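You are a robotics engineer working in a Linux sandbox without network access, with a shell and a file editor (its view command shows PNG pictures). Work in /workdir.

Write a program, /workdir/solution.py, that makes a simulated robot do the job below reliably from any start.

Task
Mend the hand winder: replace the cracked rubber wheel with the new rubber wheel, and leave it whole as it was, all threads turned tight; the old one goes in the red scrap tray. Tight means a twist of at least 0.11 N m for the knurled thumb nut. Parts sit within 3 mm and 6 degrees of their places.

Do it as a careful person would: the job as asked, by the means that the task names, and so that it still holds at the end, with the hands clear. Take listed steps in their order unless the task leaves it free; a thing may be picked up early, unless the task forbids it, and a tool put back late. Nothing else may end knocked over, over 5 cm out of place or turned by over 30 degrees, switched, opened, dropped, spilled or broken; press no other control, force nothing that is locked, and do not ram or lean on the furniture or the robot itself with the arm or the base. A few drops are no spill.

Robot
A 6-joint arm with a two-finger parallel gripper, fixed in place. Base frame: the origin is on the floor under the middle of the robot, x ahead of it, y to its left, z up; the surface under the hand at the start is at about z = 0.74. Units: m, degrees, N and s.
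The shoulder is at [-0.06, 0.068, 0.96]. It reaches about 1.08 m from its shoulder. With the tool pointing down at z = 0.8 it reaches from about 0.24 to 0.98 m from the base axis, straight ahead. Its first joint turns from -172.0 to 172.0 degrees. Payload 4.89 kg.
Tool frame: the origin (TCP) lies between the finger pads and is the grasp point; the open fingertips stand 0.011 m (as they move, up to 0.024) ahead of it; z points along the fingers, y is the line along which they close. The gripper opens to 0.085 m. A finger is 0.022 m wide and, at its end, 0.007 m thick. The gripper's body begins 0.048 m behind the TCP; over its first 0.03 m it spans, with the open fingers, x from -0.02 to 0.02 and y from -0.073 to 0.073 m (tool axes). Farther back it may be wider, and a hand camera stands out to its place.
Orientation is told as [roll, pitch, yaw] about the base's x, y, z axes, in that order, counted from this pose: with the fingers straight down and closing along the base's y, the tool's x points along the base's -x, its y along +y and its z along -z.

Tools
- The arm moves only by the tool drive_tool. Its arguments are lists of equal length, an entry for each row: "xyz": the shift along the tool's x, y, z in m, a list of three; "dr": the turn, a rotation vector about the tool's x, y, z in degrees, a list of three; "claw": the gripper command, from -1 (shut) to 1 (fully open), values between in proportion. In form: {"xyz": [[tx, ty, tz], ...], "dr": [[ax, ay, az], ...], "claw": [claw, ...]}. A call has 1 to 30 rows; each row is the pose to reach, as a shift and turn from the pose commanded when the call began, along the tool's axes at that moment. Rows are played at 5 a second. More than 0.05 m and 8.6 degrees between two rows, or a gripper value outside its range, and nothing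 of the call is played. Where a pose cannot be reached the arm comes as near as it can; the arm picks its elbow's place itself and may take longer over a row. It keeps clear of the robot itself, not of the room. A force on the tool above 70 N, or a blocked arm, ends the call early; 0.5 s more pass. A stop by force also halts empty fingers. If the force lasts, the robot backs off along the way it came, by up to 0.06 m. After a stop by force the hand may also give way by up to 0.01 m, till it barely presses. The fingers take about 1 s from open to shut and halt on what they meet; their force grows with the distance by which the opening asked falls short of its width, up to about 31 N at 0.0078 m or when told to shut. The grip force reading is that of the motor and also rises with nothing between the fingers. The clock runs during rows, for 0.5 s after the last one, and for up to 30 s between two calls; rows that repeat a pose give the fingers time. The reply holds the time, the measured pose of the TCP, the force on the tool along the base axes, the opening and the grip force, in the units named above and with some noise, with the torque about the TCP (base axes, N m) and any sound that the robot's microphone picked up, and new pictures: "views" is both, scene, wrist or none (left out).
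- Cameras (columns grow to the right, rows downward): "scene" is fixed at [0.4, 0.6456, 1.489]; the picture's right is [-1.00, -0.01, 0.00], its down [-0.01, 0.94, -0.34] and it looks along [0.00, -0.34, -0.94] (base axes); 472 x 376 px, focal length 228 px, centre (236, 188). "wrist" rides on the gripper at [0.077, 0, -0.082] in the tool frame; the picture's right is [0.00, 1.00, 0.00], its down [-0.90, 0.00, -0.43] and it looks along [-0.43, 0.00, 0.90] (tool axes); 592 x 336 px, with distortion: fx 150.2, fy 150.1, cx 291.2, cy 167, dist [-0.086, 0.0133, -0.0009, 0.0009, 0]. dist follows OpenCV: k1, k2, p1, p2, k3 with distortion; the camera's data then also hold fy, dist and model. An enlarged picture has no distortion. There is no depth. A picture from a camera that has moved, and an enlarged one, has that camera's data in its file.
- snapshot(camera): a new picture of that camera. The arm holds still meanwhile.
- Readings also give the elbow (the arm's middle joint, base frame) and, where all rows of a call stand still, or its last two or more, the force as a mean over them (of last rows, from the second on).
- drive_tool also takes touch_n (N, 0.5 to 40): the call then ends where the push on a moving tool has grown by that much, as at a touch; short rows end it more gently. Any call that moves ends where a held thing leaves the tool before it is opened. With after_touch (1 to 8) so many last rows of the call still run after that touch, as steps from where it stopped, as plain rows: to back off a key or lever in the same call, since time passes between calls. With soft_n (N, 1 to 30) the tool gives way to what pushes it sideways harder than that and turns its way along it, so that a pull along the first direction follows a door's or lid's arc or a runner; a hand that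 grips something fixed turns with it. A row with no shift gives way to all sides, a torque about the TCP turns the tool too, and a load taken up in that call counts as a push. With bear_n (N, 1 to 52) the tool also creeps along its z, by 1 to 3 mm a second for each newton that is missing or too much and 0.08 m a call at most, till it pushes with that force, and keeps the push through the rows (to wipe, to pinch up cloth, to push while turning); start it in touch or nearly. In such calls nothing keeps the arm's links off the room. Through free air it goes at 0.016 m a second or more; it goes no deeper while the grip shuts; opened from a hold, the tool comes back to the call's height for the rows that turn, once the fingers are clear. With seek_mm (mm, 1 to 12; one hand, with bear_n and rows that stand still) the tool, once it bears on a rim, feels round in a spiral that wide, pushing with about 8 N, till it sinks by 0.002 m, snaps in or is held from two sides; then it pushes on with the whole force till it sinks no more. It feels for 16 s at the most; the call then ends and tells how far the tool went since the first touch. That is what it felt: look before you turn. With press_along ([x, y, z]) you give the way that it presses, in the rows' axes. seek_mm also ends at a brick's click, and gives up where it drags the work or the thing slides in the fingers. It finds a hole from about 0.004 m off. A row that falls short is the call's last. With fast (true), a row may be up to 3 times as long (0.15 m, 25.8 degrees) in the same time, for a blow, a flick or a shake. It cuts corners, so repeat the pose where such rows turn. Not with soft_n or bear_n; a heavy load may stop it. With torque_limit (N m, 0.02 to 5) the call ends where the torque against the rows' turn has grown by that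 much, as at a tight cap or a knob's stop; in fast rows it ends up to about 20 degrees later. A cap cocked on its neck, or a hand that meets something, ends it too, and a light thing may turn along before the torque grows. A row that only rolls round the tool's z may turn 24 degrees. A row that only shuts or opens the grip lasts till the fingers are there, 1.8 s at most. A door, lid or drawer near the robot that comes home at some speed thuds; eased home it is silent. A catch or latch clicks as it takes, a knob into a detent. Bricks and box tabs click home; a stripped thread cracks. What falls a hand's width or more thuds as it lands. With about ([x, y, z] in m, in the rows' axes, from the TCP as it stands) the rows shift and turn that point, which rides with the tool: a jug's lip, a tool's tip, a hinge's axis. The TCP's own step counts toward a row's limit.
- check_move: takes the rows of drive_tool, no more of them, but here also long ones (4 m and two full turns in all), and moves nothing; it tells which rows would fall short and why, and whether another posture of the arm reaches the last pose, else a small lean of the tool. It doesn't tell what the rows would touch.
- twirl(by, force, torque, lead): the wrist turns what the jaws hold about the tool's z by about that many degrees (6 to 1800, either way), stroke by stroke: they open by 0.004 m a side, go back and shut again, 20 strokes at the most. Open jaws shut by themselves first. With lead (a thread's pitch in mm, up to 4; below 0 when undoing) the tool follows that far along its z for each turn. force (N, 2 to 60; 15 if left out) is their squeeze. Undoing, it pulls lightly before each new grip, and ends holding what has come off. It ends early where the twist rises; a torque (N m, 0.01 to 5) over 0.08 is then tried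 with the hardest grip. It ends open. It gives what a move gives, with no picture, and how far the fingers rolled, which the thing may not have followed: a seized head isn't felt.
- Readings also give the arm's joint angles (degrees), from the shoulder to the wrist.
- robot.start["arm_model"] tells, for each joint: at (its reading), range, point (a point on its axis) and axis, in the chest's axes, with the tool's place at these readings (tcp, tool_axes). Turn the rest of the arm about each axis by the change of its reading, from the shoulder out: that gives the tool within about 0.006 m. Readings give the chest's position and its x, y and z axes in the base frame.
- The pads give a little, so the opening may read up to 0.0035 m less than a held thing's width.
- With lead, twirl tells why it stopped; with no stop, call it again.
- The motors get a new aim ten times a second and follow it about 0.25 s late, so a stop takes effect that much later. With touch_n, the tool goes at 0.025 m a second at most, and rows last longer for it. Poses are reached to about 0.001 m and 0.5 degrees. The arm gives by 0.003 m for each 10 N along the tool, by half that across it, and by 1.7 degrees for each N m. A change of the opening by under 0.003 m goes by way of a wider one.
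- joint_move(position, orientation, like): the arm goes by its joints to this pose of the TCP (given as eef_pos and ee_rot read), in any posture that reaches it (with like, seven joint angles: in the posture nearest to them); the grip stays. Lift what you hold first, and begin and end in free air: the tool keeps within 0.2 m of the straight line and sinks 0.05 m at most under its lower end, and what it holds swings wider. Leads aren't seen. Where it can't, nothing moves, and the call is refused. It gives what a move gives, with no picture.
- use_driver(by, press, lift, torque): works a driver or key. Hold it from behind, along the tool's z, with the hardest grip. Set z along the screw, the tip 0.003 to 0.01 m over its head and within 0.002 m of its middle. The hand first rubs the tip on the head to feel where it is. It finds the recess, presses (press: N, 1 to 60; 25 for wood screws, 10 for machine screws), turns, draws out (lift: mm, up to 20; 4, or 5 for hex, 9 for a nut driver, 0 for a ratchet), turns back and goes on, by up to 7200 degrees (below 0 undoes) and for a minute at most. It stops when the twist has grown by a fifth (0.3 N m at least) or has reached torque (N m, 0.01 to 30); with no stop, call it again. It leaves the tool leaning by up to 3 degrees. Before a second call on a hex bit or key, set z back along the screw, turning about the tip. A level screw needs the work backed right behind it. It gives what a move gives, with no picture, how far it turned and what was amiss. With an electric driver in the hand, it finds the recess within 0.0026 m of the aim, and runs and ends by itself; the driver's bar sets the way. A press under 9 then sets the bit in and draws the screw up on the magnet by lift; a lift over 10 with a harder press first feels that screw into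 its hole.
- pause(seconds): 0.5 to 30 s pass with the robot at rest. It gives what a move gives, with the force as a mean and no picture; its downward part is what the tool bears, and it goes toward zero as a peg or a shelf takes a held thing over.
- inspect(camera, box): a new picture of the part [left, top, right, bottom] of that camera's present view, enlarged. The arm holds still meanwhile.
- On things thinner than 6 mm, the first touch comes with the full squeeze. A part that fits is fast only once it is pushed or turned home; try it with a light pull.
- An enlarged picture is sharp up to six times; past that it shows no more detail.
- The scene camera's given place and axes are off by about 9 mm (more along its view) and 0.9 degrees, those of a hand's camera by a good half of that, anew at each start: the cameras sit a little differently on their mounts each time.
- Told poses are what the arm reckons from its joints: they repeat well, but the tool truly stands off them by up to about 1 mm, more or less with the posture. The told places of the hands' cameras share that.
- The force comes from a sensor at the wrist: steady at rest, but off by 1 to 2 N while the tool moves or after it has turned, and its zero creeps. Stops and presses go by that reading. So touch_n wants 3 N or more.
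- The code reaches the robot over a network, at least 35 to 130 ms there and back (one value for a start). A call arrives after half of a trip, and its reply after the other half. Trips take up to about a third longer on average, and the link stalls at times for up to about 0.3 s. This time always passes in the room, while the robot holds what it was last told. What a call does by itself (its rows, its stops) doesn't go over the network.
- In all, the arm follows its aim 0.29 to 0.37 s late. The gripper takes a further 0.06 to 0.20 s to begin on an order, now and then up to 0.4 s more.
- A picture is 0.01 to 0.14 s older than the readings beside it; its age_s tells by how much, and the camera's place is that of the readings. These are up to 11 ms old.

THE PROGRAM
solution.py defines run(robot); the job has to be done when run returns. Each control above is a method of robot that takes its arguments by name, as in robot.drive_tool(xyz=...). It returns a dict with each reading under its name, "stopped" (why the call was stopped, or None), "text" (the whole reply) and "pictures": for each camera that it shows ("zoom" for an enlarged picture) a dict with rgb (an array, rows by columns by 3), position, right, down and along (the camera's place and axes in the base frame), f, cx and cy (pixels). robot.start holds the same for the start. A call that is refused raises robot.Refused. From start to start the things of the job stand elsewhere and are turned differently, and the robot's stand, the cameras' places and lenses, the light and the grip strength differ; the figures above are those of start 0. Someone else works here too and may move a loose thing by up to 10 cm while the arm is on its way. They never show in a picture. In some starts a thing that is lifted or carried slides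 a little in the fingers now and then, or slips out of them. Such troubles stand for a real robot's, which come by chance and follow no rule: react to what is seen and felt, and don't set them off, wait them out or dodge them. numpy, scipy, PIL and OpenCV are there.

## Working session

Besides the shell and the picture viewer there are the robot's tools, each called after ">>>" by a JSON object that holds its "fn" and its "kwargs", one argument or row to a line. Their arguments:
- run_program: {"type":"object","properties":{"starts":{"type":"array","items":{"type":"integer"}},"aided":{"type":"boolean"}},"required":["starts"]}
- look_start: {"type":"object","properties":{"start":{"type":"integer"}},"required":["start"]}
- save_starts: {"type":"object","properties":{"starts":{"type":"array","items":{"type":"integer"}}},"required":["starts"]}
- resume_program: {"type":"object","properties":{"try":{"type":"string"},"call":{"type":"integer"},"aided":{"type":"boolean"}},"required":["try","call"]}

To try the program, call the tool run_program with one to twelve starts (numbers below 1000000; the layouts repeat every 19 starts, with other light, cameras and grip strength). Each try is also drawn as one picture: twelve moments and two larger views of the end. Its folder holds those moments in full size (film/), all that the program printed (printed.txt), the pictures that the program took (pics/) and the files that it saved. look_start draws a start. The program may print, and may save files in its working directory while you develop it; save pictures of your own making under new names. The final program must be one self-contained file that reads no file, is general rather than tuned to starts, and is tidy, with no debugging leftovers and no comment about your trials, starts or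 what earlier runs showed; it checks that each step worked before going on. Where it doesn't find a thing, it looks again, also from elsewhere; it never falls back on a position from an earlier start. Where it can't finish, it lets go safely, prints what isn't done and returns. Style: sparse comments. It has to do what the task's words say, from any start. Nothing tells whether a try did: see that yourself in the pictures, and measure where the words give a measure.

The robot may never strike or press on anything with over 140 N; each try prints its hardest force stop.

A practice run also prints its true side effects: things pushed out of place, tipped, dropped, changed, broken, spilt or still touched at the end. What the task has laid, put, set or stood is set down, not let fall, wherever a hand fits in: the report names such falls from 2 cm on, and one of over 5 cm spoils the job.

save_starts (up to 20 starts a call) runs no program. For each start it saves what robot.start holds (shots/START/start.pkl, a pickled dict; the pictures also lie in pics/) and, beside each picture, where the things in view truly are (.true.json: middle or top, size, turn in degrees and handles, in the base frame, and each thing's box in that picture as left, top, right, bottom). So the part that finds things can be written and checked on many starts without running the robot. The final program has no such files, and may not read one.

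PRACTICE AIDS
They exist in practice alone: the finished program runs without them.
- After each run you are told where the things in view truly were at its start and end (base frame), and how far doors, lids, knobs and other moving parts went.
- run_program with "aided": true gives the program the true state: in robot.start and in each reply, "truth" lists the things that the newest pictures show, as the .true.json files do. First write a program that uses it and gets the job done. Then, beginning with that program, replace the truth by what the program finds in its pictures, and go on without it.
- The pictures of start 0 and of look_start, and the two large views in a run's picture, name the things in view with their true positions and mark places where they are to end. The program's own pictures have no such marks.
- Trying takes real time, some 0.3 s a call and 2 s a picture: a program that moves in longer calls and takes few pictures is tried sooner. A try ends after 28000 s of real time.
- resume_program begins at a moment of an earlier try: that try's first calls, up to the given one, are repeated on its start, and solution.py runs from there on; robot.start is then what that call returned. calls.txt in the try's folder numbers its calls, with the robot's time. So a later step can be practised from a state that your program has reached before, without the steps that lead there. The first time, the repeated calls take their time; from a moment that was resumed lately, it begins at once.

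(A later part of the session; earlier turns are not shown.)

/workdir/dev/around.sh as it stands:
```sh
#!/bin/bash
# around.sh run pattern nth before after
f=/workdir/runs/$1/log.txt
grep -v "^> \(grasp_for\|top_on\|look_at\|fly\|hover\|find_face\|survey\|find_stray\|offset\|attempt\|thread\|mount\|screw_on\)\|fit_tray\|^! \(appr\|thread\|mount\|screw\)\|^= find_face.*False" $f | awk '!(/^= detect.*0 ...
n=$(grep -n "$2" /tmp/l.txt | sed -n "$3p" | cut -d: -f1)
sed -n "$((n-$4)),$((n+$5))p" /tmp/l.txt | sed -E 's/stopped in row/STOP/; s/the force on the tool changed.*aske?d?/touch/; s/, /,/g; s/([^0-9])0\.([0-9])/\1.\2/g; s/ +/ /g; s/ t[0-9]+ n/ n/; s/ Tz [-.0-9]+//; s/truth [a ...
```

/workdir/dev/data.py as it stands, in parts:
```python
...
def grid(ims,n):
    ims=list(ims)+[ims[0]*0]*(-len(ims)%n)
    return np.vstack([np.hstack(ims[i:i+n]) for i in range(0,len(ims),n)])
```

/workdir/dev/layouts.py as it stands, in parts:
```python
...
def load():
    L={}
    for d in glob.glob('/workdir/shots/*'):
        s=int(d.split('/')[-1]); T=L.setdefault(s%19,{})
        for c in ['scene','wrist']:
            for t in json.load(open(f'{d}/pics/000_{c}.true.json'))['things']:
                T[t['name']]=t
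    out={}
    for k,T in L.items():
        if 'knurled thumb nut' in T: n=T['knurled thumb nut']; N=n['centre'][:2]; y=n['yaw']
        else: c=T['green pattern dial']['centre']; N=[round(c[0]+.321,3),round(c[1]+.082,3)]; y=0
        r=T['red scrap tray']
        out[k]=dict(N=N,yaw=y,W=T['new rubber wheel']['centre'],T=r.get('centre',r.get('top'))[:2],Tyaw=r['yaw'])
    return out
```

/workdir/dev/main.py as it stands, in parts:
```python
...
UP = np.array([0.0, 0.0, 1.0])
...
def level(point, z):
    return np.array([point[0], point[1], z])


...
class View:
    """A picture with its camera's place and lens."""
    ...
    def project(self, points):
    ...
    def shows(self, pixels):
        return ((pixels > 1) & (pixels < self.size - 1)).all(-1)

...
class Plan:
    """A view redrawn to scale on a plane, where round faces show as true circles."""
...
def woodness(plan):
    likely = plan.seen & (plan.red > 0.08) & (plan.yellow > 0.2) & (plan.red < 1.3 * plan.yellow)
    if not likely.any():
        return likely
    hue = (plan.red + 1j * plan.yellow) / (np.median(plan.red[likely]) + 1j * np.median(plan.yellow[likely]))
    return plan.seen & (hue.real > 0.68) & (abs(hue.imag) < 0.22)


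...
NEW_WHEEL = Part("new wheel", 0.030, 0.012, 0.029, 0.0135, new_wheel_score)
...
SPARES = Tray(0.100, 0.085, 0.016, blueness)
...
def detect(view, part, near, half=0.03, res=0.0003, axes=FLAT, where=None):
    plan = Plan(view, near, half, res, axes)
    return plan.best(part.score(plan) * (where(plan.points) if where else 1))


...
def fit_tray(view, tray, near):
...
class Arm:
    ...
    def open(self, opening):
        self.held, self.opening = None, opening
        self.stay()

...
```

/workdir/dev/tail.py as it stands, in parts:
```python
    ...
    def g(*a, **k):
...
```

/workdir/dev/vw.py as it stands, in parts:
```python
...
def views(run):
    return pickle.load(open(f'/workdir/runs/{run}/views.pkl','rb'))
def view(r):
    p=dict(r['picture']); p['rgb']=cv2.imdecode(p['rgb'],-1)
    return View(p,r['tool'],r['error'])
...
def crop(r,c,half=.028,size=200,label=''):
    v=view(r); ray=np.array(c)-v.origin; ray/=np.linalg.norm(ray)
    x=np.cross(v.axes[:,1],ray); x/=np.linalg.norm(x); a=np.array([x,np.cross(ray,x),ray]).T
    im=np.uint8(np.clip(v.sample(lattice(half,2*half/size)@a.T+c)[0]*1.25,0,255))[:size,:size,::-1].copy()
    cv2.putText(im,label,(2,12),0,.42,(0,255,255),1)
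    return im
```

```bash
cd /workdir; python3 dev/sm.py 023; for s in 119 115 117 126; do echo == $s; bash dev/around.sh 023_start$s "missed" 1 12 3 | cut -c1-220; done
```

```text
112 L17 search 2 0 twist ['0.1975'] top ['0.05657'] minscore [0.72, 0.88, 0.63, 0.76] tilt {} []
113 L18 search 2 0 twist ['0.185'] top ['0.05621'] minscore [0.69, 0.89, 0.67, 0.78] tilt {} []
114 L0 search 2 0 twist ['0.195'] top ['0.05604'] minscore [0.75, 0.88, 0.62, 0.78] tilt {} []
115 L1 search 3 0 twist ['0.185'] top ['0.05675'] minscore [0.73, 0.89, 0.64, 0.78] tilt {} []
116 L2 search 2 0 twist ['0.0275', '0.22'] top ['0.05631'] minscore [0.66, 0.89, 0.66, 0.79] tilt {} []
117 L3 search 3 0 twist ['0.205'] top ['0.05674'] minscore [0.73, 0.88, 0.56, 0.77] tilt {} []
118 L4 search 2 0 twist ['0.1875'] top ['0.05562'] minscore [0.72, 0.88, 0.63, 0.79] tilt {} []
119 L5 search 20 0 twist [] top ['0.05571'] minscore [0.87, 0.87, 0.65] tilt {} []
120 L6 search 2 0 twist ['0.185'] top ['0.05636'] minscore [0.73, 0.88, 0.67, 0.76] tilt {} []
122 L8 search 2 0 twist ['0.175'] top ['0.05598'] minscore [0.71, 0.86, 0.64, 0.78] tilt {} []
124 L10 search 2 0 twist ['0.025', '0.165'] top ['0.05656'] minscore [0.67, 0.89, 0.59, 0.72] tilt {} []
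126 L12 search 3 0 twist ['0.2025'] top ['0.05704'] minscore [0.71, 0.89, 0.72, 0.75] tilt {} []
== 119
 #257 n2 [.4274,.5346,1.0801] [.0,-.1,11.5] F [-2.1,-2.2,-.4] w .0851 
 #258 n12 [.4274,.5348,1.0801] [.1,-.1,91.5] F [-.8,-.7,-.4] w .0851 
= lengthwise([.5481,.5901,.7521]) -> -76.94
= grasp_for(new wheel,[.5481,.5901,.7521],(0,14,-14),-76.94) -> (88.4,0,.044)
 #260 n2 [.4274,.5348,1.0802] [.1,-.1,91.5] F [-.7,-.7,.0] w .0445 
> approach([.5481,.5901,.7521],(88.4,0,.044))
 #261 n7 [.5485,.5894,1.0793] [.2,.1,88.3] F [-.9,-.8,-.7] w .0445 
 #262 n11 [.5488,.5897,.8521] [-.2,.1,88.3] F [-1.0,-.7,-.4] w .0445 
 #263 n12 [.5484,.5898,.8049] [-.2,.1,88.3] F [.0,-.5,1.0] w .0445 {4} 
 #264 n11 [.5487,.5897,.7741] [-.1,.1,88.3] F [.0,.5,.4] w .0448 {4} STOP 10: touch 
 #265 n2 [.5417,.5903,.7763] [.4,.0,88.5] F [-17.7,-2.9,6.4] w .0156 
 #266 n1 [.5417,.5903,.7763] [.4,.1,88.5] F [-18.2,-2.7,6.8] w .0156 
! set_right(new wheel) Retry('the fingers missed the new wheel')
! pick_up(new wheel) Retry('the fingers missed the new wheel')
> recover(new wheel)
 #267 n2 [.5416,.5903,.7763] [.4,.0,88.5] F [.5,-.1,-.6] w .0403 
== 115
= scrap_tray_stayed() -> True
= is_scrapped(cracked wheel) -> True
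> pick_up(new wheel)
= grasp_for(new wheel,[.5384,-.2583,.7524],(0,14,-14)) -> (79.3,0,.044)
 #147 n2 [.6049,-.3646,.8523] [.0,.0,79.3] F [-1.4,.6,.8] w .0437 
> approach([.5384,-.2583,.7524],(79.3,0,.044))
 #148 n7 [.5387,-.258,.8521] [-.2,.1,79.3] F [-.6,-1.3,.6] w .0437 
= detect(view149,new wheel,[.5384,-.2583,.7524],.045,.0004) -> (.9596,[.5379,-.2572,.7524])
= look_at(new wheel) -> True
 #150 n19 [.5382,-.257,.7656] [-.2,.1,79.3] F [.2,.7,.0] w .0437 {5} 
 #151 n2 [.5382,-.257,.7656] [-.2,.1,79.3] F [-.1,.6,.1] w .0207 
 #152 n1 [.5382,-.257,.7656] [-.2,.1,79.3] F [-.2,.8,-.4] w .0207 
! pick_up(new wheel) Retry('the fingers missed the new wheel')
> recover(new wheel)
 #153 n2 [.5382,-.257,.7656] [-.2,.1,79.3] F [.0,1.0,-.1] w .0395 
 #154 n9 [.5382,-.2566,.8519] [-.2,.1,79.3] F [-.4,.8,-.1] w .0395 
== 117
= detect(view187,new wheel,[.5848,.6666,.7671],.022,.00025) -> (.7745,[.5845,.6662,.7671])
= top_on_spindle(new wheel) -> .02962
> pick_up(bobbin)
= grasp_for(bobbin,[.5194,.5669,.7498],(0,14,-14)) -> (180.9,0,.039)
 #188 n2 [.5841,.6663,.8495] [.1,-.3,-179.1] F [.1,-.5,-.6] w .0387 
> approach([.5194,.5669,.7498],(180.9,0,.039))
 #189 n6 [.5194,.5667,.8503] [.0,.2,-179.1] F [.5,.1,.4] w .0387 
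= detect(view190,bobbin,[.5194,.5669,.7498],.045,.0004) -> (.9262,[.5194,.5668,.7498])
= look_at(bobbin) -> True
 #191 n19 [.5194,.5673,.7628] [.0,.2,-179.1] F [-.2,.4,.2] w .0387 {5} 
 #192 n2 [.5194,.5673,.7628] [.0,.2,-179.1] F [-.3,.5,-.2] w .0161 
 #193 n1 [.5194,.5673,.7628] [.0,.2,-179.1] F [-.1,.5,.1] w .0161 
! pick_up(bobbin) Retry('the fingers missed the bobbin')
> recover(bobbin)
 #194 n2 [.5194,.5673,.7628] [.0,.2,-179.1] F [-.3,.5,.0] w .0348 
 #195 n9 [.5191,.5673,.8504] [-.1,-.3,-179.1] F [-.3,.1,-.5] w .0348 
== 126
> pick_up(new wheel)
= grasp_for(new wheel,[.6286,.1136,.7515],(0,14,-14)) -> (43.29,-14,.044)
 #147 n2 [.6563,-.1995,.8515] [-.2,-.3,90.6] F [.0,-.8,-1.2] w .0445 
> approach([.6286,.1136,.7515],(43.29,-14,.044))
 #148 n5 [.6564,-.1995,.8516] [-.3,-.4,43.3] F [-.4,1.4,-2.3] w .0445 
 #149 n13 [.5906,.0777,.8508] [-.3,-.3,43.3] F [.0,1.9,-2.7] w .0445 
 #150 n3 [.6104,.0963,.8517] [.0,-14.1,43.3] F [-.9,-.5,.2] w .0445 {8} 
= detect(view151,new wheel,[.6286,.1136,.7515],.045,.0004) -> (.976,[.6287,.1148,.7515])
= look_at(new wheel) -> True
 #152 n19 [.6266,.1127,.765] [-.1,-14.1,43.3] F [.4,.5,.6] w .0445 {5} 
 #153 n2 [.6263,.1126,.7654] [.0,-14.1,43.3] F [-.6,1.5,2.8] w .0216 
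 #154 n1 [.6263,.1126,.7654] [.0,-14.1,43.3] F [-.3,1.6,2.7] w .0216 
! pick_up(new wheel) Retry('the fingers missed the new wheel')
> recover(new wheel)
 #155 n2 [.6263,.1126,.7654] [.0,-14.1,43.3] F [-.3,.3,.5] w .0404 
 #156 n9 [.6103,.0977,.8511] [.0,-14.1,43.3] F [-.2,-.6,.2] w .0404 
```

```bash
cd /workdir; bash dev/around.sh 023_start119 "find_spare" 1 1 24 | cut -c1-220; for s in 115 117 126; do echo == $s; bash dev/around.sh 023_start$s "missed" 1 0 22 | grep -v ' #' | cut -c1-220; done; cat dev/vw.py
```

```text
= calibrate(((view7,[.4843,.6169,.7961]),(view13,[.4843,.6169,.7961]),(view16,[.4844,.617,.7961]),(view18,[.4844,.6169,.7961]),(vi
> find_spare(new wheel)
 #29 n5 [.484,.6168,.8523] [.0,-.1,1.8] F [.2,-.4,-.3] w .038 
 #30 n2 [.484,.6169,.8522] [.0,-.1,1.8] F [.1,-.1,-.7] w .0851 
 #31 n9 [.4845,.6176,1.0802] [.0,-.1,1.8] F [.4,.2,-.7] w .0851 
 #32 n13 [.428,.5351,1.0798] [.0,.4,91.4] F [2.2,2.3,.3] w .0851 
> search(new wheel,[.428,.5351,1.0798])
= detect(view38,new wheel,[.628,.5351,.7521],.125,.0006) -> (.538,[.5461,.5943,.7521])
> find_patch(new wheel,[.428,.5351,1.0798],.4,None,.5)
= find_patch(new wheel,[.428,.5351,1.0798],.4,None,.5) -> False
 #44 n2 [.428,.535,1.0807] [.1,-.1,91.3] F [2.2,1.4,.2] w .0851 
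= detect(view49,new wheel,[.628,.5351,.7521],.125,.0006) -> (.5921,[.5461,.5937,.7521])
= find_face(new wheel,[.428,.5351,1.0798],.3,None) -> True
> park(thumb nut)
> take_off(thumb nut)
 #55 n2 [.428,.535,1.0807] [.0,-.1,91.3] F [2.1,1.4,.3] w .0365 
 #56 n13 [.4845,.6173,1.0796] [-.1,.1,4.5] F [-.1,.4,-.3] w .0365 
 #57 n11 [.4847,.617,.8523] [-.1,.1,4.5] F [-.1,-.3,.5] w .0365 {8} 
= detect(view58,thumb nut,[.4844,.6169,.7961],.022,.00025) -> (.887,[.4842,.6168,.7961])
= top_on_spindle(thumb nut) -> .05571
 #59 n10 [.4849,.6173,.8079] [-.1,.1,4.5] F [.7,.1,.1] w .0365 {6} 
> unscrew(.056)
 #60 n2 [.4849,.617,.8079] [-.2,.1,4.6] F [.4,.0,-.2] w .0262 
 #61 n1 [.4849,.617,.8079] [-.2,.1,4.6] F [.3,-.1,.1] w .0262 
 #62 n11 [.4837,.6169,.8083] [.1,.0,178.1] F [2.5,2.5,-13.9] w .0258 {'torque_limit': .8} 
 #63 n2 [.4837,.6169,.8084] [.1,.1,178.1] F [2.3,1.5,.4] w .035 
== 115
! pick_up(new wheel) Retry('the fingers missed the new wheel')
> recover(new wheel)
> search(new wheel,[.5379,-.2572,.7524])
> change(new wheel)
= detect(view160,new wheel,[.5379,-.2572,.7524],.125,.0006) -> (.9777,[.4962,-.3025,.7524])
fresh [.4962,-.3025,.7524] .8837
= find_face(new wheel,[.5379,-.2572,.7524],.3) -> True
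> pick_up(new wheel)
= grasp_for(new wheel,[.4962,-.3025,.7524],(0,14,-14)) -> (.2,0,.044)
> approach([.4962,-.3025,.7524],(.2,0,.044))
= detect(view164,new wheel,[.4962,-.3025,.7524],.045,.0004) -> (.9742,[.4957,-.3022,.7524])
= look_at(new wheel) -> True
== 117
! pick_up(bobbin) Retry('the fingers missed the bobbin')
> recover(bobbin)
> search(bobbin,[.5194,.5668,.7498])
> change(bobbin)
= detect(view201,bobbin,[.5194,.5668,.7498],.125,.0006) -> (.7091,[.5127,.5013,.7498])
fresh [.5127,.5013,.7498] .7197
= find_face(bobbin,[.5194,.5668,.7498],.3) -> True
> pick_up(bobbin)
= grasp_for(bobbin,[.5127,.5013,.7498],(0,14,-14)) -> (91.1,0,.039)
> approach([.5127,.5013,.7498],(91.1,0,.039))
= detect(view213,bobbin,[.5127,.5013,.7498],.045,.0004) -> (.8972,[.5133,.5018,.7498])
= look_at(bobbin) -> True
== 126
! pick_up(new wheel) Retry('the fingers missed the new wheel')
> recover(new wheel)
> search(new wheel,[.6287,.1148,.7515])
> change(new wheel)
= detect(view164,new wheel,[.6287,.1148,.7515],.125,.0006) -> (.9116,[.5656,.1394,.7515])
fresh [.5656,.1394,.7515] .8691
= find_face(new wheel,[.6287,.1148,.7515],.3) -> True
> pick_up(new wheel)
= grasp_for(new wheel,[.5656,.1394,.7515],(0,14,-14)) -> (.4,0,.044)
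> approach([.5656,.1394,.7515],(.4,0,.044))
= detect(view170,new wheel,[.5656,.1394,.7515],.045,.0004) -> (.9742,[.5659,.1403,.7515])
import sys,pickle,cv2,numpy as np,glob
sys.path.insert(0,'/workdir/dev')
from main import *
from data import grid
KEY={NUT:'knur',BOBBIN:'bras',OLD_WHEEL:'crac',NEW_WHEEL:'new '}
BYNAME={p.name:p for p in KEY}
def views(run):
    return pickle.load(open(f'/workdir/runs/{run}/views.pkl','rb'))
def view(r):
    p=dict(r['picture']); p['rgb']=cv2.imdecode(p['rgb'],-1)
    return View(p,r['tool'],r['error'])
def truth(r,part):
    for t in r['picture'].get('truth') or []:
        if t['name'][:4]==KEY[part] and 'centre' in t: return t
def crop(r,c,half=.028,size=200,label=''):
    v=view(r); ray=np.array(c)-v.origin; ray/=np.linalg.norm(ray)
    x=np.cross(v.axes[:,1],ray); x/=np.linalg.norm(x); a=np.array([x,np.cross(ray,x),ray]).T
    im=np.uint8(np.clip(v.sample(lattice(half,2*half/size)@a.T+c)[0]*1.25,0,255))[:size,:size,::-1].copy()
    cv2.putText(im,label,(2,12),0,.42,(0,255,255),1)
    return im
```

```bash
cd /workdir; grep -n "detect(view\(3[4-9]\|4[0-9]\|5[0-4]\)," runs/023_start119/log.txt | cut -c1-200; grep -n "detect(view\(3[4-9]\|4[0-9]\), new" runs/022_start100/log.txt | cut -c1-200; cd dev; cat > /tmp/a.py <<'EOF'
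import sys; sys.path.insert(0,'/workdir/dev')
from vw import *
rows=[]
for run in ('023_start119','022_start100'):
    V=views(run)
    t=[]
    for k,r in V.items():
        if k and 30<k<55 and r['what'] in('new wheel',) and view(r).shows(view(r).project(np.array([.292,.522,.756]))):
            v=view(r)
            t.append(crop(r,[.292,.522,.756],.04,300,f'{run} {k}'))
            print(run,k,detect(v,NEW_WHEEL,np.array([.292,.522,.752]),.03,.0006))
    rows.append(np.hstack((t+[np.zeros((300,300,3),np.uint8)]*3)[:3]+[cv2.resize(cv2.imread(f'/workdir/runs/{run}/map.png'),(300,300))]))
cv2.imwrite('/workdir/v/a.png',np.vstack(rows))
EOF
python3 /tmp/a.py
```

```text
59:= detect(view35, new wheel, [0.428, 0.5351, 0.7521], 0.125, 0.0006) -> (0.4119, [0.5459, 0.5941, 0.7521])
60:= detect(view36, new wheel, [0.428, 0.3351, 0.7521], 0.125, 0.0006) -> (0.005854, [0.4329, 0.4574, 0.7521])
61:= detect(view37, new wheel, [0.228, 0.5351, 0.7521], 0.125, 0.0006) -> (0.05806, [0.1087, 0.534, 0.7521])
62:= detect(view38, new wheel, [0.628, 0.5351, 0.7521], 0.125, 0.0006) -> (0.538, [0.5461, 0.5943, 0.7521])
63:= detect(view39, new wheel, [0.428, 0.7351, 0.7521], 0.125, 0.0006) -> (0.2574, [0.356, 0.616, 0.7521])
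64:= detect(view40, new wheel, [0.628, 0.3351, 0.7521], 0.125, 0.0006) -> (0.03112, [0.7497, 0.3401, 0.7521])
65:= detect(view41, new wheel, [0.228, 0.7351, 0.7521], 0.125, 0.0006) -> (0.07002, [0.1118, 0.84, 0.7521])
66:= detect(view42, new wheel, [0.228, 0.3351, 0.7521], 0.125, 0.0006) -> (0.004882, [0.1069, 0.358, 0.7521])
67:= detect(view43, new wheel, [0.628, 0.7351, 0.7521], 0.125, 0.0006) -> (0.3345, [0.5807, 0.6178, 0.7521])
76:= detect(view46, new wheel, [0.428, 0.5351, 0.7521], 0.125, 0.0006) -> (0.4267, [0.5456, 0.5937, 0.7521])
77:= detect(view47, new wheel, [0.428, 0.3351, 0.7521], 0.125, 0.0006) -> (0.003753, [0.433, 0.4569, 0.7521])
78:= detect(view48, new wheel, [0.228, 0.5351, 0.7521], 0.125, 0.0006) -> (0.05794, [0.1086, 0.5339, 0.7521])
79:= detect(view49, new wheel, [0.628, 0.5351, 0.7521], 0.125, 0.0006) -> (0.5921, [0.5461, 0.5937, 0.7521])
80:= detect(view50, new wheel, [0.428, 0.7351, 0.7521], 0.125, 0.0006) -> (0.2181, [0.3562, 0.616, 0.7521])
81:= detect(view51, new wheel, [0.628, 0.3351, 0.7521], 0.125, 0.0006) -> (0.03445, [0.7496, 0.3391, 0.7521])
82:= detect(view52, new wheel, [0.228, 0.7351, 0.7521], 0.125, 0.0006) -> (0.07559, [0.1116, 0.8427, 0.7521])
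83:= detect(view53, new wheel, [0.228, 0.3351, 0.7521], 0.125, 0.0006) -> (0.00526, [0.3494, 0.2758, 0.7521])
84:= detect(view54, new wheel, [0.628, 0.7351, 0.7521], 0.125, 0.0006) -> (0.3182, [0.5804, 0.6176, 0.7521])
58:= detect(view34, new wheel, [0.4277, 0.5343, 0.7513], 0.125, 0.0006) -> (0.4296, [0.545, 0.5929, 0.7513])
59:= detect(view35, new wheel, [0.4277, 0.3343, 0.7513], 0.125, 0.0006) -> (0.01989, [0.4253, 0.4542, 0.7513])
60:= detect(view36, new wheel, [0.2277, 0.5343, 0.7513], 0.125, 0.0006) -> (0.9328, [0.2916, 0.5222, 0.7513])
023_start119 35 (np.float64(0.9155300314008286), array([0.29220967, 0.52247964, 0.752     ]))
023_start119 37 (np.float64(0.9081862025200653), array([0.29218047, 0.52249905, 0.752     ]))
023_start119 46 (np.float64(0.9124481165102344), array([0.29207668, 0.52233281, 0.752     ]))
023_start119 48 (np.float64(0.9104065345843152), array([0.29204736, 0.52230703, 0.752     ]))
022_start100 34 (np.float64(0.9474278009784569), array([0.29173284, 0.52209044, 0.752     ]))
022_start100 36 (np.float64(0.9442109917468928), array([0.29178776, 0.52206136, 0.752     ]))
```

View /workdir/v/a.png

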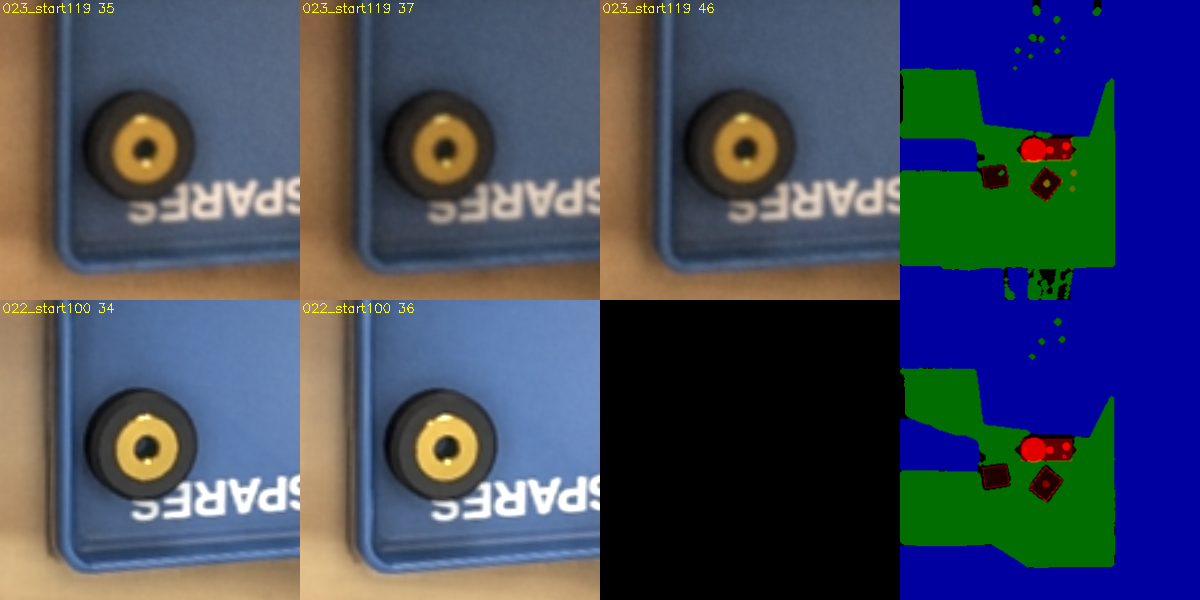

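```bash
cd /workdir; grep -n "fit_tray" runs/023_start119/log.txt | cut -c1-200 | head -30; for d in runs/02[23]_start*; do echo $d $(grep "fit_tray.*SPARES" $d/log.txt | head -3 | sed 's/.*-> (\([0-9.e-]*\),.*/\1/') "|" $(grep "fit_tray.*SCRAP" $d/log.txt | head -6 | sed 's/.*-> (\([0-9.e-]*\),.*/\1/'); done
```

```text
43:= fit_tray(view8, SCRAP, [0.3228, 0.4491, 0.7401]) -> (0.9625, [0.4698, 0.4821, 0.7401], 52)
44:= fit_tray(view8, SPARES, [0.3228, 0.4491, 0.7401]) -> (0.3862, [0.2688, 0.5091, 0.7401], 8)
45:= fit_tray(view11, SCRAP, [0.4847, 0.5459, 0.7401]) -> (0.9555, [0.4667, 0.4799, 0.7401], 52)
46:= fit_tray(view11, SPARES, [0.4847, 0.5459, 0.7401]) -> (0.5056, [0.2657, 0.5099, 0.7401], 8)
57:= fit_tray(view34, SCRAP, [0.4328, 0.4565, 0.7401]) -> (0.9461, [0.4658, 0.4835, 0.7401], 52)
58:= fit_tray(view34, SPARES, [0.4328, 0.4565, 0.7401]) -> (0.4711, [0.2678, 0.5105, 0.7401], 8)
74:= fit_tray(view45, SCRAP, [0.4329, 0.4557, 0.7401]) -> (0.9479, [0.4689, 0.4827, 0.7401], 52)
75:= fit_tray(view45, SPARES, [0.4329, 0.4557, 0.7401]) -> (0.4868, [0.2679, 0.5097, 0.7401], 8)
234:= fit_tray(view160, SCRAP, [0.4689, 0.4827, 0.7401]) -> (0.6457, [0.4629, 0.4797, 0.7401], 52)
247:= fit_tray(view166, SCRAP, [0.4689, 0.4827, 0.7401]) -> (0.8431, [0.4629, 0.4827, 0.7401], 52)
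272:= fit_tray(view175, SCRAP, [0.4314, 0.4562, 0.7401]) -> (0.8333, [0.4674, 0.4832, 0.7401], 56)
273:= fit_tray(view175, SPARES, [0.4314, 0.4562, 0.7401]) -> (0.4772, [0.2664, 0.5102, 0.7401], 8)
290:= fit_tray(view186, SCRAP, [0.5515, 0.5144, 0.7401]) -> (0.8282, [0.4645, 0.4814, 0.7401], 52)
291:= fit_tray(view186, SPARES, [0.5515, 0.5144, 0.7401]) -> (0.5516, [0.2665, 0.5084, 0.7401], 12)
307:= fit_tray(view198, SCRAP, [0.375, 0.3737, 0.7401]) -> (0.8322, [0.468, 0.4847, 0.7401], 52)
308:= fit_tray(view198, SPARES, [0.375, 0.3737, 0.7401]) -> (0.4594, [0.267, 0.5117, 0.7401], 8)
336:= fit_tray(view222, SCRAP, [0.563, 0.6075, 0.7401]) -> (0.8313, [0.464, 0.4815, 0.7401], 56)
337:= fit_tray(view222, SPARES, [0.563, 0.6075, 0.7401]) -> (0.4083, [0.263, 0.5115, 0.7401], 8)
352:= fit_tray(view233, SCRAP, [0.3503, 0.516, 0.7401]) -> (0.8312, [0.4673, 0.48, 0.7401], 56)
353:= fit_tray(view233, SPARES, [0.3503, 0.516, 0.7401]) -> (0.3408, [0.2663, 0.507, 0.7401], 8)
414:= fit_tray(view273, SCRAP, [0.4327, 0.4544, 0.7401]) -> (0.8328, [0.4657, 0.4814, 0.7401], 56)
415:= fit_tray(view273, SPARES, [0.4327, 0.4544, 0.7401]) -> (0.4767, [0.2677, 0.5084, 0.7401], 8)
433:= fit_tray(view284, SCRAP, [0.5531, 0.5109, 0.7401]) -> (0.8252, [0.4661, 0.4809, 0.7401], 52)
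434:= fit_tray(view284, SPARES, [0.5531, 0.5109, 0.7401]) -> (0.5524, [0.2651, 0.5079, 0.7401], 8)
450:= fit_tray(view296, SCRAP, [0.3754, 0.3732, 0.7401]) -> (0.8413, [0.4684, 0.4842, 0.7401], 52)
451:= fit_tray(view296, SPARES, [0.3754, 0.3732, 0.7401]) -> (0.4703, [0.2674, 0.5112, 0.7401], 12)
499:= fit_tray(view327, SCRAP, [0.4332, 0.4556, 0.7401]) -> (0.8341, [0.4662, 0.4826, 0.7401], 56)
500:= fit_tray(view327, SPARES, [0.4332, 0.4556, 0.7401]) -> (0.4883, [0.2682, 0.5096, 0.7401], 8)
547:= fit_tray(view353, SCRAP, [0.4325, 0.4545, 0.7401]) -> (0.8266, [0.4655, 0.4815, 0.7401], 56)
548:= fit_tray(view353, SPARES, [0.4325, 0.4545, 0.7401]) -> (0.4888, [0.2675, 0.5085, 0.7401], 8)
runs/022_start100 0.7097 0.7801 0.7722 | 0.9654 0.953 0.9525 0.6184 0.8318 0.8325
runs/022_start101 0.7721 0.8316 0.8035 | 0.98 0.966 0.9612 0.627 0.8363 0.8364
runs/022_start102 0.7825 0.81 0.7548 | 0.955 0.9627 0.9576 0.6125 0.8242 0.8467
runs/022_start103 0.7572 0.8276 0.7927 | 0.9716 0.9736 0.974 0.9732 0.6468 0.854
runs/022_start104 0.781 0.8708 0.8467 | 0.9865 0.9788 0.9834 0.6563 0.8694 0.8894
runs/022_start105 0.5887 0.721 0.6397 | 0.9781 0.982 0.9783 0.6557 0.8594 0.8819
runs/022_start106 0.8116 0.8721 0.8256 | 0.9813 0.9727 0.9797 0.6322 0.86 0.8885
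runs/022_start107 0.768 0.8118 0.8084 | 0.9625 0.954 0.9506 0.6037 0.7916 0.8264
runs/022_start108 0.7569 0.7949 0.7733 | 0.9654 0.9622 0.9661 0.6337 0.8507 0.8553
runs/022_start109 0.7383 0.7809 0.7676 | 0.9722 0.9739 0.9729 0.5977 0.8459 0.8681
runs/022_start110 0.7679 0.8265 0.8163 | 0.9659 0.9646 0.9604 0.617 0.8381 0.8532
runs/022_start111 0.6378 0.6925 0.6083 | 0.9746 0.9721 0.971 0.6255 0.8388 0.8496
runs/023_start112 0.7588 0.8448 0.8333 | 0.9789 0.9797 0.9775 0.6076 0.8347 0.8659
runs/023_start113 0.7314 0.7839 0.6833 | 0.9719 0.9572 0.9649 0.6297 0.8499 0.8497
runs/023_start114 0.8626 0.913 0.8883 | 0.975 0.9581 0.9629 0.6504 0.8535 0.8381
runs/023_start115 0.7793 0.8397 0.8098 | 0.9558 0.9327 0.9392 0.5785 0.8236 0.8078
runs/023_start116 0.7469 0.8362 0.7912 | 0.9718 0.9617 0.9678 0.6502 0.8305 0.8637
runs/023_start117 0.7897 0.7367 0.7024 | 0.9689 0.9683 0.9688 0.6317 0.8277 0.8583
runs/023_start118 0.8008 0.8819 0.8413 | 0.9614 0.9453 0.9612 0.6345 0.8177 0.8536
runs/023_start119 0.3862 0.5056 0.4711 | 0.9625 0.9555 0.9461 0.9479 0.6457 0.8431
runs/023_start120 0.7447 0.7915 0.7305 | 0.959 0.9392 0.9373 0.6151 0.8459 0.8223
runs/023_start122 0.7446 0.8329 0.8089 | 0.978 0.9781 0.9793 0.6479 0.8447 0.8675
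runs/023_start124 0.8526 0.9141 0.8828 | 0.9664 0.9717 0.972 0.6308 0.8402 0.8736
runs/023_start126 0.7572 0.8152 0.8028 | 0.9689 0.9735 0.9685 0.6365 0.822 0.8526
```

```bash
cd /workdir; ls shots | tr '\n' ' '; cat dev/data.py; ls shots/1 shots/1/pics; head -c 1500 shots/1/pics/*wrist*.true.json
```

```text
0 1 10 11 12 13 14 15 16 17 18 19 2 20 21 22 23 24 25 26 27 28 29 3 30 31 32 33 34 35 36 37 4 5 6 7 8 9 import pickle,json,glob,numpy as np
KIND={'knur':'nut','bras':'bobbin','crac':'old','new ':'new'}
def samples():
    out=[]
    for f,k in [('006_start4/bob0','bras'),('006_start4/bob2','bras'),('006_start4/bobtable','bras'),('006_start4/nutheld','knur'),('006_start4/nuttable','knur'),('006_start4/old0','crac'),('006_start4/old2','crac'),('006_start4/oldtray','crac'),('007_start4/newtable','new '),('007_start4/new2','new '),('007_start4/newon','new '),('007_start4/bobon','bras')]:
        j=json.load(open(f'/workdir/runs/{f}.json')); t=[t for t in j['truth'] if t['name'][:4]==k][0]
        out.append((f,KIND[k],pickle.load(open(f'/workdir/runs/{f}z.pkl','rb')),np.array(t['centre'][:2]+[t['foot_top_z'][1]])))
    for s in [0,1,2,5,6,10,12,15,18]:
        T=json.load(open(f'/workdir/runs/009_start{s}/T.json'))
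        for n,name in [('sv1','new rubber wheel'),('sv2','new rubber wheel'),('cal0','knurled thumb nut'),('cal3','knurled thumb nut')]:
            t=T[name]
            out.append((f'{s}/{n}',KIND[name[:4]],pickle.load(open(f'/workdir/runs/009_start{s}/{n}z.pkl','rb')),np.array(t['centre'][:2]+[t['foot_top_z'][1]])))
    return out
def grid(ims,n):
    ims=list(ims)+[ims[0]*0]*(-len(ims)%n)
    return np.vstack([np.hstack(ims[i:i+n]) for i in range(0,len(ims),n)])
shots/1:
pics
start.pkl

shots/1/pics:
000_scene.json
000_scene.png
000_scene.true.json
000_wrist.json
000_wrist.png
000_wrist.true.json
{"time_s": 0.0, "things": [{"name": "new rubber wheel", "centre": [0.538, -0.257, 0.746], "size": [0.03, 0.03, 0.012], "yaw": 124.0, "tilt": 0, "foot_top_z": [0.74, 0.752], "box": [313, 194, 323, 203]}, {"name": "knurled thumb nut", "centre": [0.717, -0.334, 0.788], "size": [0.026, 0.026, 0.015], "yaw": -90.0, "tilt": 0, "foot_top_z": [0.781, 0.796], "box": [288, 247, 296, 254]}, {"name": "red scrap tray", "top": [0.602, -0.361, 0.744], "size": [0.1, 0.08], "yaw": -26.0}, {"name": "red scrap tray", "centre": [0.602, -0.361, 0.752], "size": [0.11, 0.09, 0.024], "yaw": 154.0, "tilt": 0, "foot_top_z": [0.74, 0.764], "box": [263, 197, 304, 233]}, {"name": "blue spares tray", "centre": [0.582, -0.168, 0.748], "size": [0.1, 0.085, 0.016], "yaw": -90.0, "tilt": 0, "foot_top_z": [0.74, 0.756], "box": [328, 197, 363, 222]}, {"name": "green pattern dial", "centre": [0.635, -0.012, 0.896], "handles": [[0.63, -0.012, 0.896]], "moves": "turns", "axis": [1.0, 0.0, 0.0], "pivot": [0.642, -0.012, 0.896], "now": -60.0, "shut_open": [-60.0, 60.0]}]}
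```

>>> {"fn": "save_starts", "kwargs": {
  "starts": [119,100,105,111,1005,1024,1043,1062,1081,1100,1119,1138,1157,1176,1195,1214,1233,1252,1271,1290]
}}

```text
shots/119: start.pkl, pics/000_scene.true.json, pics/000_wrist.true.json
shots/100: start.pkl, pics/000_scene.true.json, pics/000_wrist.true.json
shots/105: start.pkl, pics/000_scene.true.json, pics/000_wrist.true.json
shots/111: start.pkl, pics/000_scene.true.json, pics/000_wrist.true.json
shots/1005: start.pkl, pics/000_scene.true.json, pics/000_wrist.true.json
shots/1024: start.pkl, pics/000_scene.true.json, pics/000_wrist.true.json
shots/1043: start.pkl, pics/000_scene.true.json, pics/000_wrist.true.json
shots/1062: start.pkl, pics/000_scene.true.json, pics/000_wrist.true.json
shots/1081: start.pkl, pics/000_scene.true.json, pics/000_wrist.true.json
shots/1100: start.pkl, pics/000_scene.true.json, pics/000_wrist.true.json
shots/1119: start.pkl, pics/000_scene.true.json, pics/000_wrist.true.json
shots/1138: start.pkl, pics/000_scene.true.json, pics/000_wrist.true.json
shots/1157: start.pkl, pics/000_scene.true.json, pics/000_wrist.true.json
shots/1176: start.pkl, pics/000_scene.true.json, pics/000_wrist.true.json
shots/1195: start.pkl, pics/000_scene.true.json, pics/000_wrist.true.json
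shots/1214: start.pkl, pics/000_scene.true.json, pics/000_wrist.true.json
shots/1233: start.pkl, pics/000_scene.true.json, pics/000_wrist.true.json
shots/1252: start.pkl, pics/000_scene.true.json, pics/000_wrist.true.json
shots/1271: start.pkl, pics/000_scene.true.json, pics/000_wrist.true.json
shots/1290: start.pkl, pics/000_scene.true.json, pics/000_wrist.true.json
```

>>> {"fn": "save_starts", "kwargs": {
  "starts": [2015,2034,2053,2072,2091,2110,2129,2148,2167,2186,2205,2224,2243,2262,2281,2300,2319,2338,2357,2376]
}}

```text
shots/2015: start.pkl, pics/000_scene.true.json, pics/000_wrist.true.json
shots/2034: start.pkl, pics/000_scene.true.json, pics/000_wrist.true.json
shots/2053: start.pkl, pics/000_scene.true.json, pics/000_wrist.true.json
shots/2072: start.pkl, pics/000_scene.true.json, pics/000_wrist.true.json
shots/2091: start.pkl, pics/000_scene.true.json, pics/000_wrist.true.json
shots/2110: start.pkl, pics/000_scene.true.json, pics/000_wrist.true.json
shots/2129: start.pkl, pics/000_scene.true.json, pics/000_wrist.true.json
shots/2148: start.pkl, pics/000_scene.true.json, pics/000_wrist.true.json
shots/2167: start.pkl, pics/000_scene.true.json, pics/000_wrist.true.json
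shots/2186: start.pkl, pics/000_scene.true.json, pics/000_wrist.true.json
shots/2205: start.pkl, pics/000_scene.true.json, pics/000_wrist.true.json
shots/2224: start.pkl, pics/000_scene.true.json, pics/000_wrist.true.json
shots/2243: start.pkl, pics/000_scene.true.json, pics/000_wrist.true.json
shots/2262: start.pkl, pics/000_scene.true.json, pics/000_wrist.true.json
shots/2281: start.pkl, pics/000_scene.true.json, pics/000_wrist.true.json
shots/2300: start.pkl, pics/000_scene.true.json, pics/000_wrist.true.json
shots/2319: start.pkl, pics/000_scene.true.json, pics/000_wrist.true.json
shots/2338: start.pkl, pics/000_scene.true.json, pics/000_wrist.true.json
shots/2357: start.pkl, pics/000_scene.true.json, pics/000_wrist.true.json
shots/2376: start.pkl, pics/000_scene.true.json, pics/000_wrist.true.json
```

>>> {"fn": "save_starts", "kwargs": {
  "starts": [2395,2414,2433,2452,2471,2490,2509,2528,2547,2566,2585,2604,2623,2642,2661,2680,2699,2718,2737,2756]
}}

```text
shots/2395: start.pkl, pics/000_scene.true.json, pics/000_wrist.true.json
shots/2414: start.pkl, pics/000_scene.true.json, pics/000_wrist.true.json
shots/2433: start.pkl, pics/000_scene.true.json, pics/000_wrist.true.json
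shots/2452: start.pkl, pics/000_scene.true.json, pics/000_wrist.true.json
shots/2471: start.pkl, pics/000_scene.true.json, pics/000_wrist.true.json
shots/2490: start.pkl, pics/000_scene.true.json, pics/000_wrist.true.json
shots/2509: start.pkl, pics/000_scene.true.json, pics/000_wrist.true.json
shots/2528: start.pkl, pics/000_scene.true.json, pics/000_wrist.true.json
shots/2547: start.pkl, pics/000_scene.true.json, pics/000_wrist.true.json
shots/2566: start.pkl, pics/000_scene.true.json, pics/000_wrist.true.json
shots/2585: start.pkl, pics/000_scene.true.json, pics/000_wrist.true.json
shots/2604: start.pkl, pics/000_scene.true.json, pics/000_wrist.true.json
shots/2623: start.pkl, pics/000_scene.true.json, pics/000_wrist.true.json
shots/2642: start.pkl, pics/000_scene.true.json, pics/000_wrist.true.json
shots/2661: start.pkl, pics/000_scene.true.json, pics/000_wrist.true.json
shots/2680: start.pkl, pics/000_scene.true.json, pics/000_wrist.true.json
shots/2699: start.pkl, pics/000_scene.true.json, pics/000_wrist.true.json
shots/2718: start.pkl, pics/000_scene.true.json, pics/000_wrist.true.json
shots/2737: start.pkl, pics/000_scene.true.json, pics/000_wrist.true.json
shots/2756: start.pkl, pics/000_scene.true.json, pics/000_wrist.true.json
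```

>>> {"fn": "save_starts", "kwargs": {
  "starts": [2775,2794,2813,2832,2851,2870,2889,2908,2927,2946,2965,2984,3003,3022,3041,3060,3079,3098,3117,3136]
}}

```text
shots/2775: start.pkl, pics/000_scene.true.json, pics/000_wrist.true.json
shots/2794: start.pkl, pics/000_scene.true.json, pics/000_wrist.true.json
shots/2813: start.pkl, pics/000_scene.true.json, pics/000_wrist.true.json
shots/2832: start.pkl, pics/000_scene.true.json, pics/000_wrist.true.json
shots/2851: start.pkl, pics/000_scene.true.json, pics/000_wrist.true.json
shots/2870: start.pkl, pics/000_scene.true.json, pics/000_wrist.true.json
shots/2889: start.pkl, pics/000_scene.true.json, pics/000_wrist.true.json
shots/2908: start.pkl, pics/000_scene.true.json, pics/000_wrist.true.json
shots/2927: start.pkl, pics/000_scene.true.json, pics/000_wrist.true.json
shots/2946: start.pkl, pics/000_scene.true.json, pics/000_wrist.true.json
shots/2965: start.pkl, pics/000_scene.true.json, pics/000_wrist.true.json
shots/2984: start.pkl, pics/000_scene.true.json, pics/000_wrist.true.json
shots/3003: start.pkl, pics/000_scene.true.json, pics/000_wrist.true.json
shots/3022: start.pkl, pics/000_scene.true.json, pics/000_wrist.true.json
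shots/3041: start.pkl, pics/000_scene.true.json, pics/000_wrist.true.json
shots/3060: start.pkl, pics/000_scene.true.json, pics/000_wrist.true.json
shots/3079: start.pkl, pics/000_scene.true.json, pics/000_wrist.true.json
shots/3098: start.pkl, pics/000_scene.true.json, pics/000_wrist.true.json
shots/3117: start.pkl, pics/000_scene.true.json, pics/000_wrist.true.json
shots/3136: start.pkl, pics/000_scene.true.json, pics/000_wrist.true.json
```

```bash
cd /workdir; cat > dev/t11.py <<'EOF'
import sys; sys.path.insert(0,'/workdir/dev')
from vw import *
import json,os
R=[]
for s in sorted(map(int,os.listdir('/workdir/shots'))):
    st=pickle.load(open(f'/workdir/shots/{s}/start.pkl','rb')); v=View(st['pictures']['wrist'])
    T={t['name']:t for t in json.load(open(f'/workdir/shots/{s}/pics/000_wrist.true.json'))['things'] if 'centre' in t}
    if 'blue spares tray' not in T: continue
    c=np.array(T['blue spares tray']['centre']); p=Plan(v,c,.02,.002); w=Plan(v,level(c,.74),.3,.004); m=woodness(w)
    R.append((s,np.median(p.red),np.median(p.yellow),np.median(w.red[m]),np.median(w.yellow[m]),np.exp(np.median(w.log[m][:,1]))-12,fit_tray(v,SPARES,level(c,.74))[0],st['pictures']['wrist']['rgb']))
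R.sort(key=lambda r:r[1]+r[2])
A=np.array([r[:7] for r in R]); np.set_printoptions(precision=2,suppress=True,linewidth=150)
print(len(A)); print(A[:8]); print(A[-12:]); print(A.min(0),A.max(0),A.std(0)); print(np.corrcoef(A[:,1:].T))
sel=R[:2]+R[-3:]+[min(R,key=lambda r:r[3]),min(R,key=lambda r:r[4]),min(R,key=lambda r:r[5]),max(R,key=lambda r:r[5])]
ims=[]
for r in sel:
    im=cv2.resize(r[7][...,::-1],(444,252)); cv2.putText(im,str(r[0]),(5,20),0,.6,(0,255,255),2); ims.append(im)
cv2.imwrite('/workdir/v/a.png',grid(ims,3))
EOF
python3 dev/t11.py
```

```text
74
[[3117.     -0.34   -0.38    0.14    0.29  138.29    0.92]
 [  19.     -0.29   -0.38    0.22    0.31  120.37    0.85]
 [  15.     -0.24   -0.38    0.23    0.27  121.62    0.88]
 [2604.     -0.27   -0.35    0.21    0.33  107.35    0.89]
 [   4.     -0.29   -0.32    0.2     0.32  112.8     0.91]
 [2661.     -0.28   -0.29    0.19    0.37  122.01    0.84]
 [3003.     -0.29   -0.28    0.17    0.36  108.72    0.86]
 [2699.     -0.27   -0.28    0.23    0.38  136.25    0.78]]
[[  10.     -0.12   -0.21    0.24    0.36  117.47    0.78]
 [2813.     -0.14   -0.19    0.3     0.44  135.39    0.66]
 [2585.     -0.15   -0.19    0.25    0.4   112.12    0.65]
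 [  21.     -0.13   -0.2     0.3     0.44  132.26    0.62]
 [ 111.     -0.13   -0.19    0.27    0.42  121.81    0.71]
 [   3.     -0.12   -0.2     0.24    0.36  141.72    0.71]
 [1138.     -0.16   -0.15    0.24    0.4   103.49    0.75]
 [2072.     -0.11   -0.18    0.27    0.4   120.      0.55]
 [2110.     -0.11   -0.17    0.25    0.41  116.37    0.63]
 [1024.     -0.09   -0.18    0.23    0.33  127.63    0.67]
 [2452.     -0.11   -0.14    0.22    0.4   109.41    0.68]
 [   5.     -0.13    0.11    0.24    0.41  137.38    0.44]]
[ 0.   -0.34 -0.38  0.14  0.2  93.73  0.44] [3136.     -0.09    0.11    0.34    0.46  172.58    0.92] [1191.02    0.05    0.07    0.03    0.04   17.39    0.09]
[[ 1.    0.64  0.52  0.22 -0.07 -0.56]
 [ 0.64  1.    0.39  0.59  0.08 -0.72]
 [ 0.52  0.39  1.    0.65  0.01 -0.63]
 [ 0.22  0.59  0.65  1.    0.11 -0.58]
 [-0.07  0.08  0.01  0.11  1.   -0.03]
 [-0.56 -0.72 -0.63 -0.58 -0.03  1.  ]]
```

View /workdir/v/a.png

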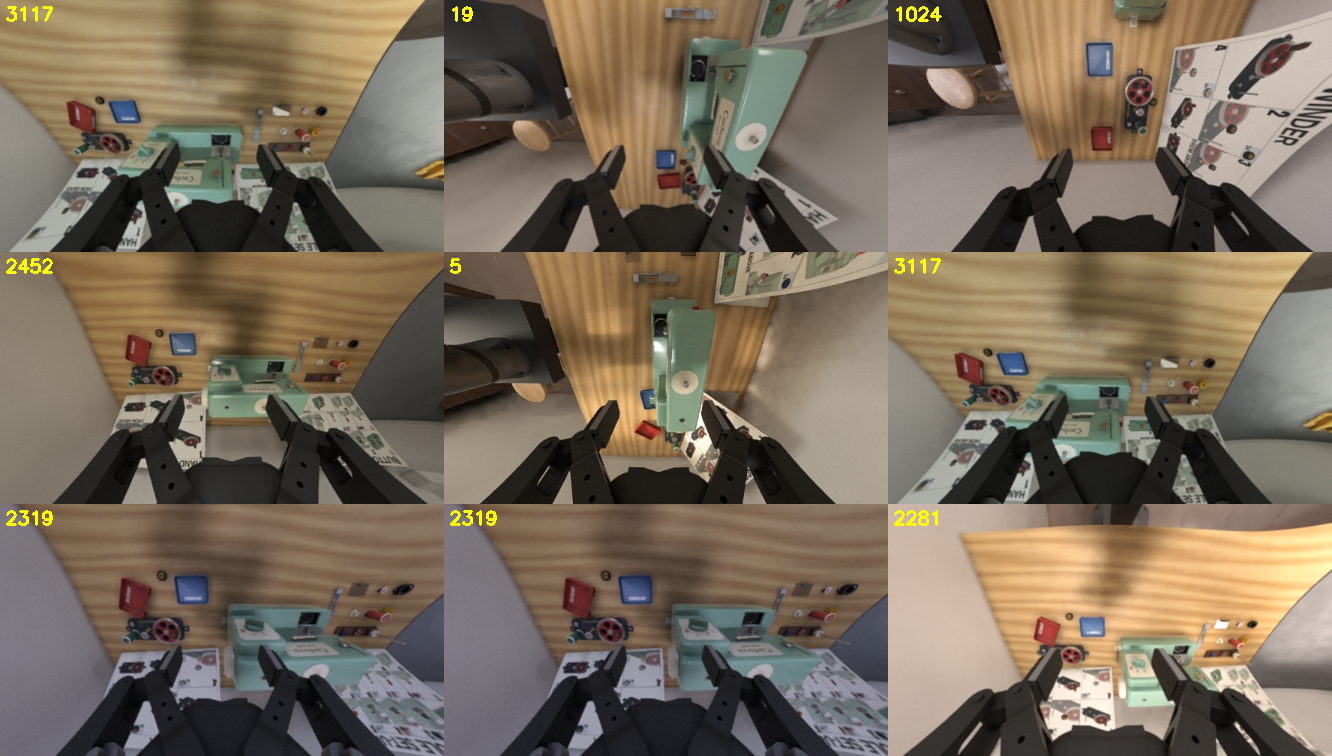

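```bash
cd /workdir; cat > dev/t12.py <<'EOF'
import sys; sys.path.insert(0,'/workdir/dev')
from vw import *
import json,os
R=[]
for s in sorted(map(int,os.listdir('/workdir/shots'))):
    if s%19!=1: continue
    st=pickle.load(open(f'/workdir/shots/{s}/start.pkl','rb')); v=View(st['pictures']['wrist'])
    c=fit_tray(v,SPARES,np.array([.582,-.168,.74]))[1]+UP*.006; p=Plan(v,c,.025,.002); w=Plan(v,level(c,.74),.3,.004); m=woodness(w)
    h=np.log(v.picture['rgb'][285:325,265:320].reshape(-1,3).mean(0)+12); g=Plan(v,np.array([.72,.03,.93]),.03,.002)
    R.append((np.median(p.red),np.median(p.yellow),np.median(g.red),np.median(g.yellow),np.median(w.red[m]),np.median(w.yellow[m]),h[0]-h[1],h[1]-h[2]))
A=np.array(R); np.set_printoptions(precision=3,suppress=True,linewidth=150)
print(len(A),A.mean(0),A.std(0))
for ref in (4,6):
    for k in (0.7,1,1.3,1.6): print(ref,k,(A[:,:4]-k*np.tile(A[:,ref:ref+2],2)).std(0))
EOF
python3 dev/t12.py; for d in runs/0{13,19,20,21,22,23}_start*; do awk '/> find_spare/{f=1} /> park/{f=0} f&&/= detect/{match($0,/-> \([0-9.e-]*/); printf "%.2f ", substr($0,RSTART+4,RLENGTH-4)} END{print ""}' $d/log.txt | sed "s|^|${d#runs/} |"; done | column -c 200
```

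```text
62 [-0.156 -0.197 -0.044  0.122  0.229  0.365  0.062  0.069] [0.116 0.131 0.1   0.063 0.032 0.043 0.034 0.043]
4 0.7 [0.114 0.127 0.104 0.048]
4 1 [0.114 0.127 0.107 0.047]
4 1.3 [0.115 0.129 0.111 0.049]
4 1.6 [0.117 0.131 0.116 0.054]
6 0.7 [0.112 0.125 0.103 0.047]
6 1 [0.112 0.125 0.106 0.046]
6 1.3 [0.112 0.126 0.11  0.048]
6 1.6 [0.114 0.128 0.114 0.053]bash: column: command not found
```

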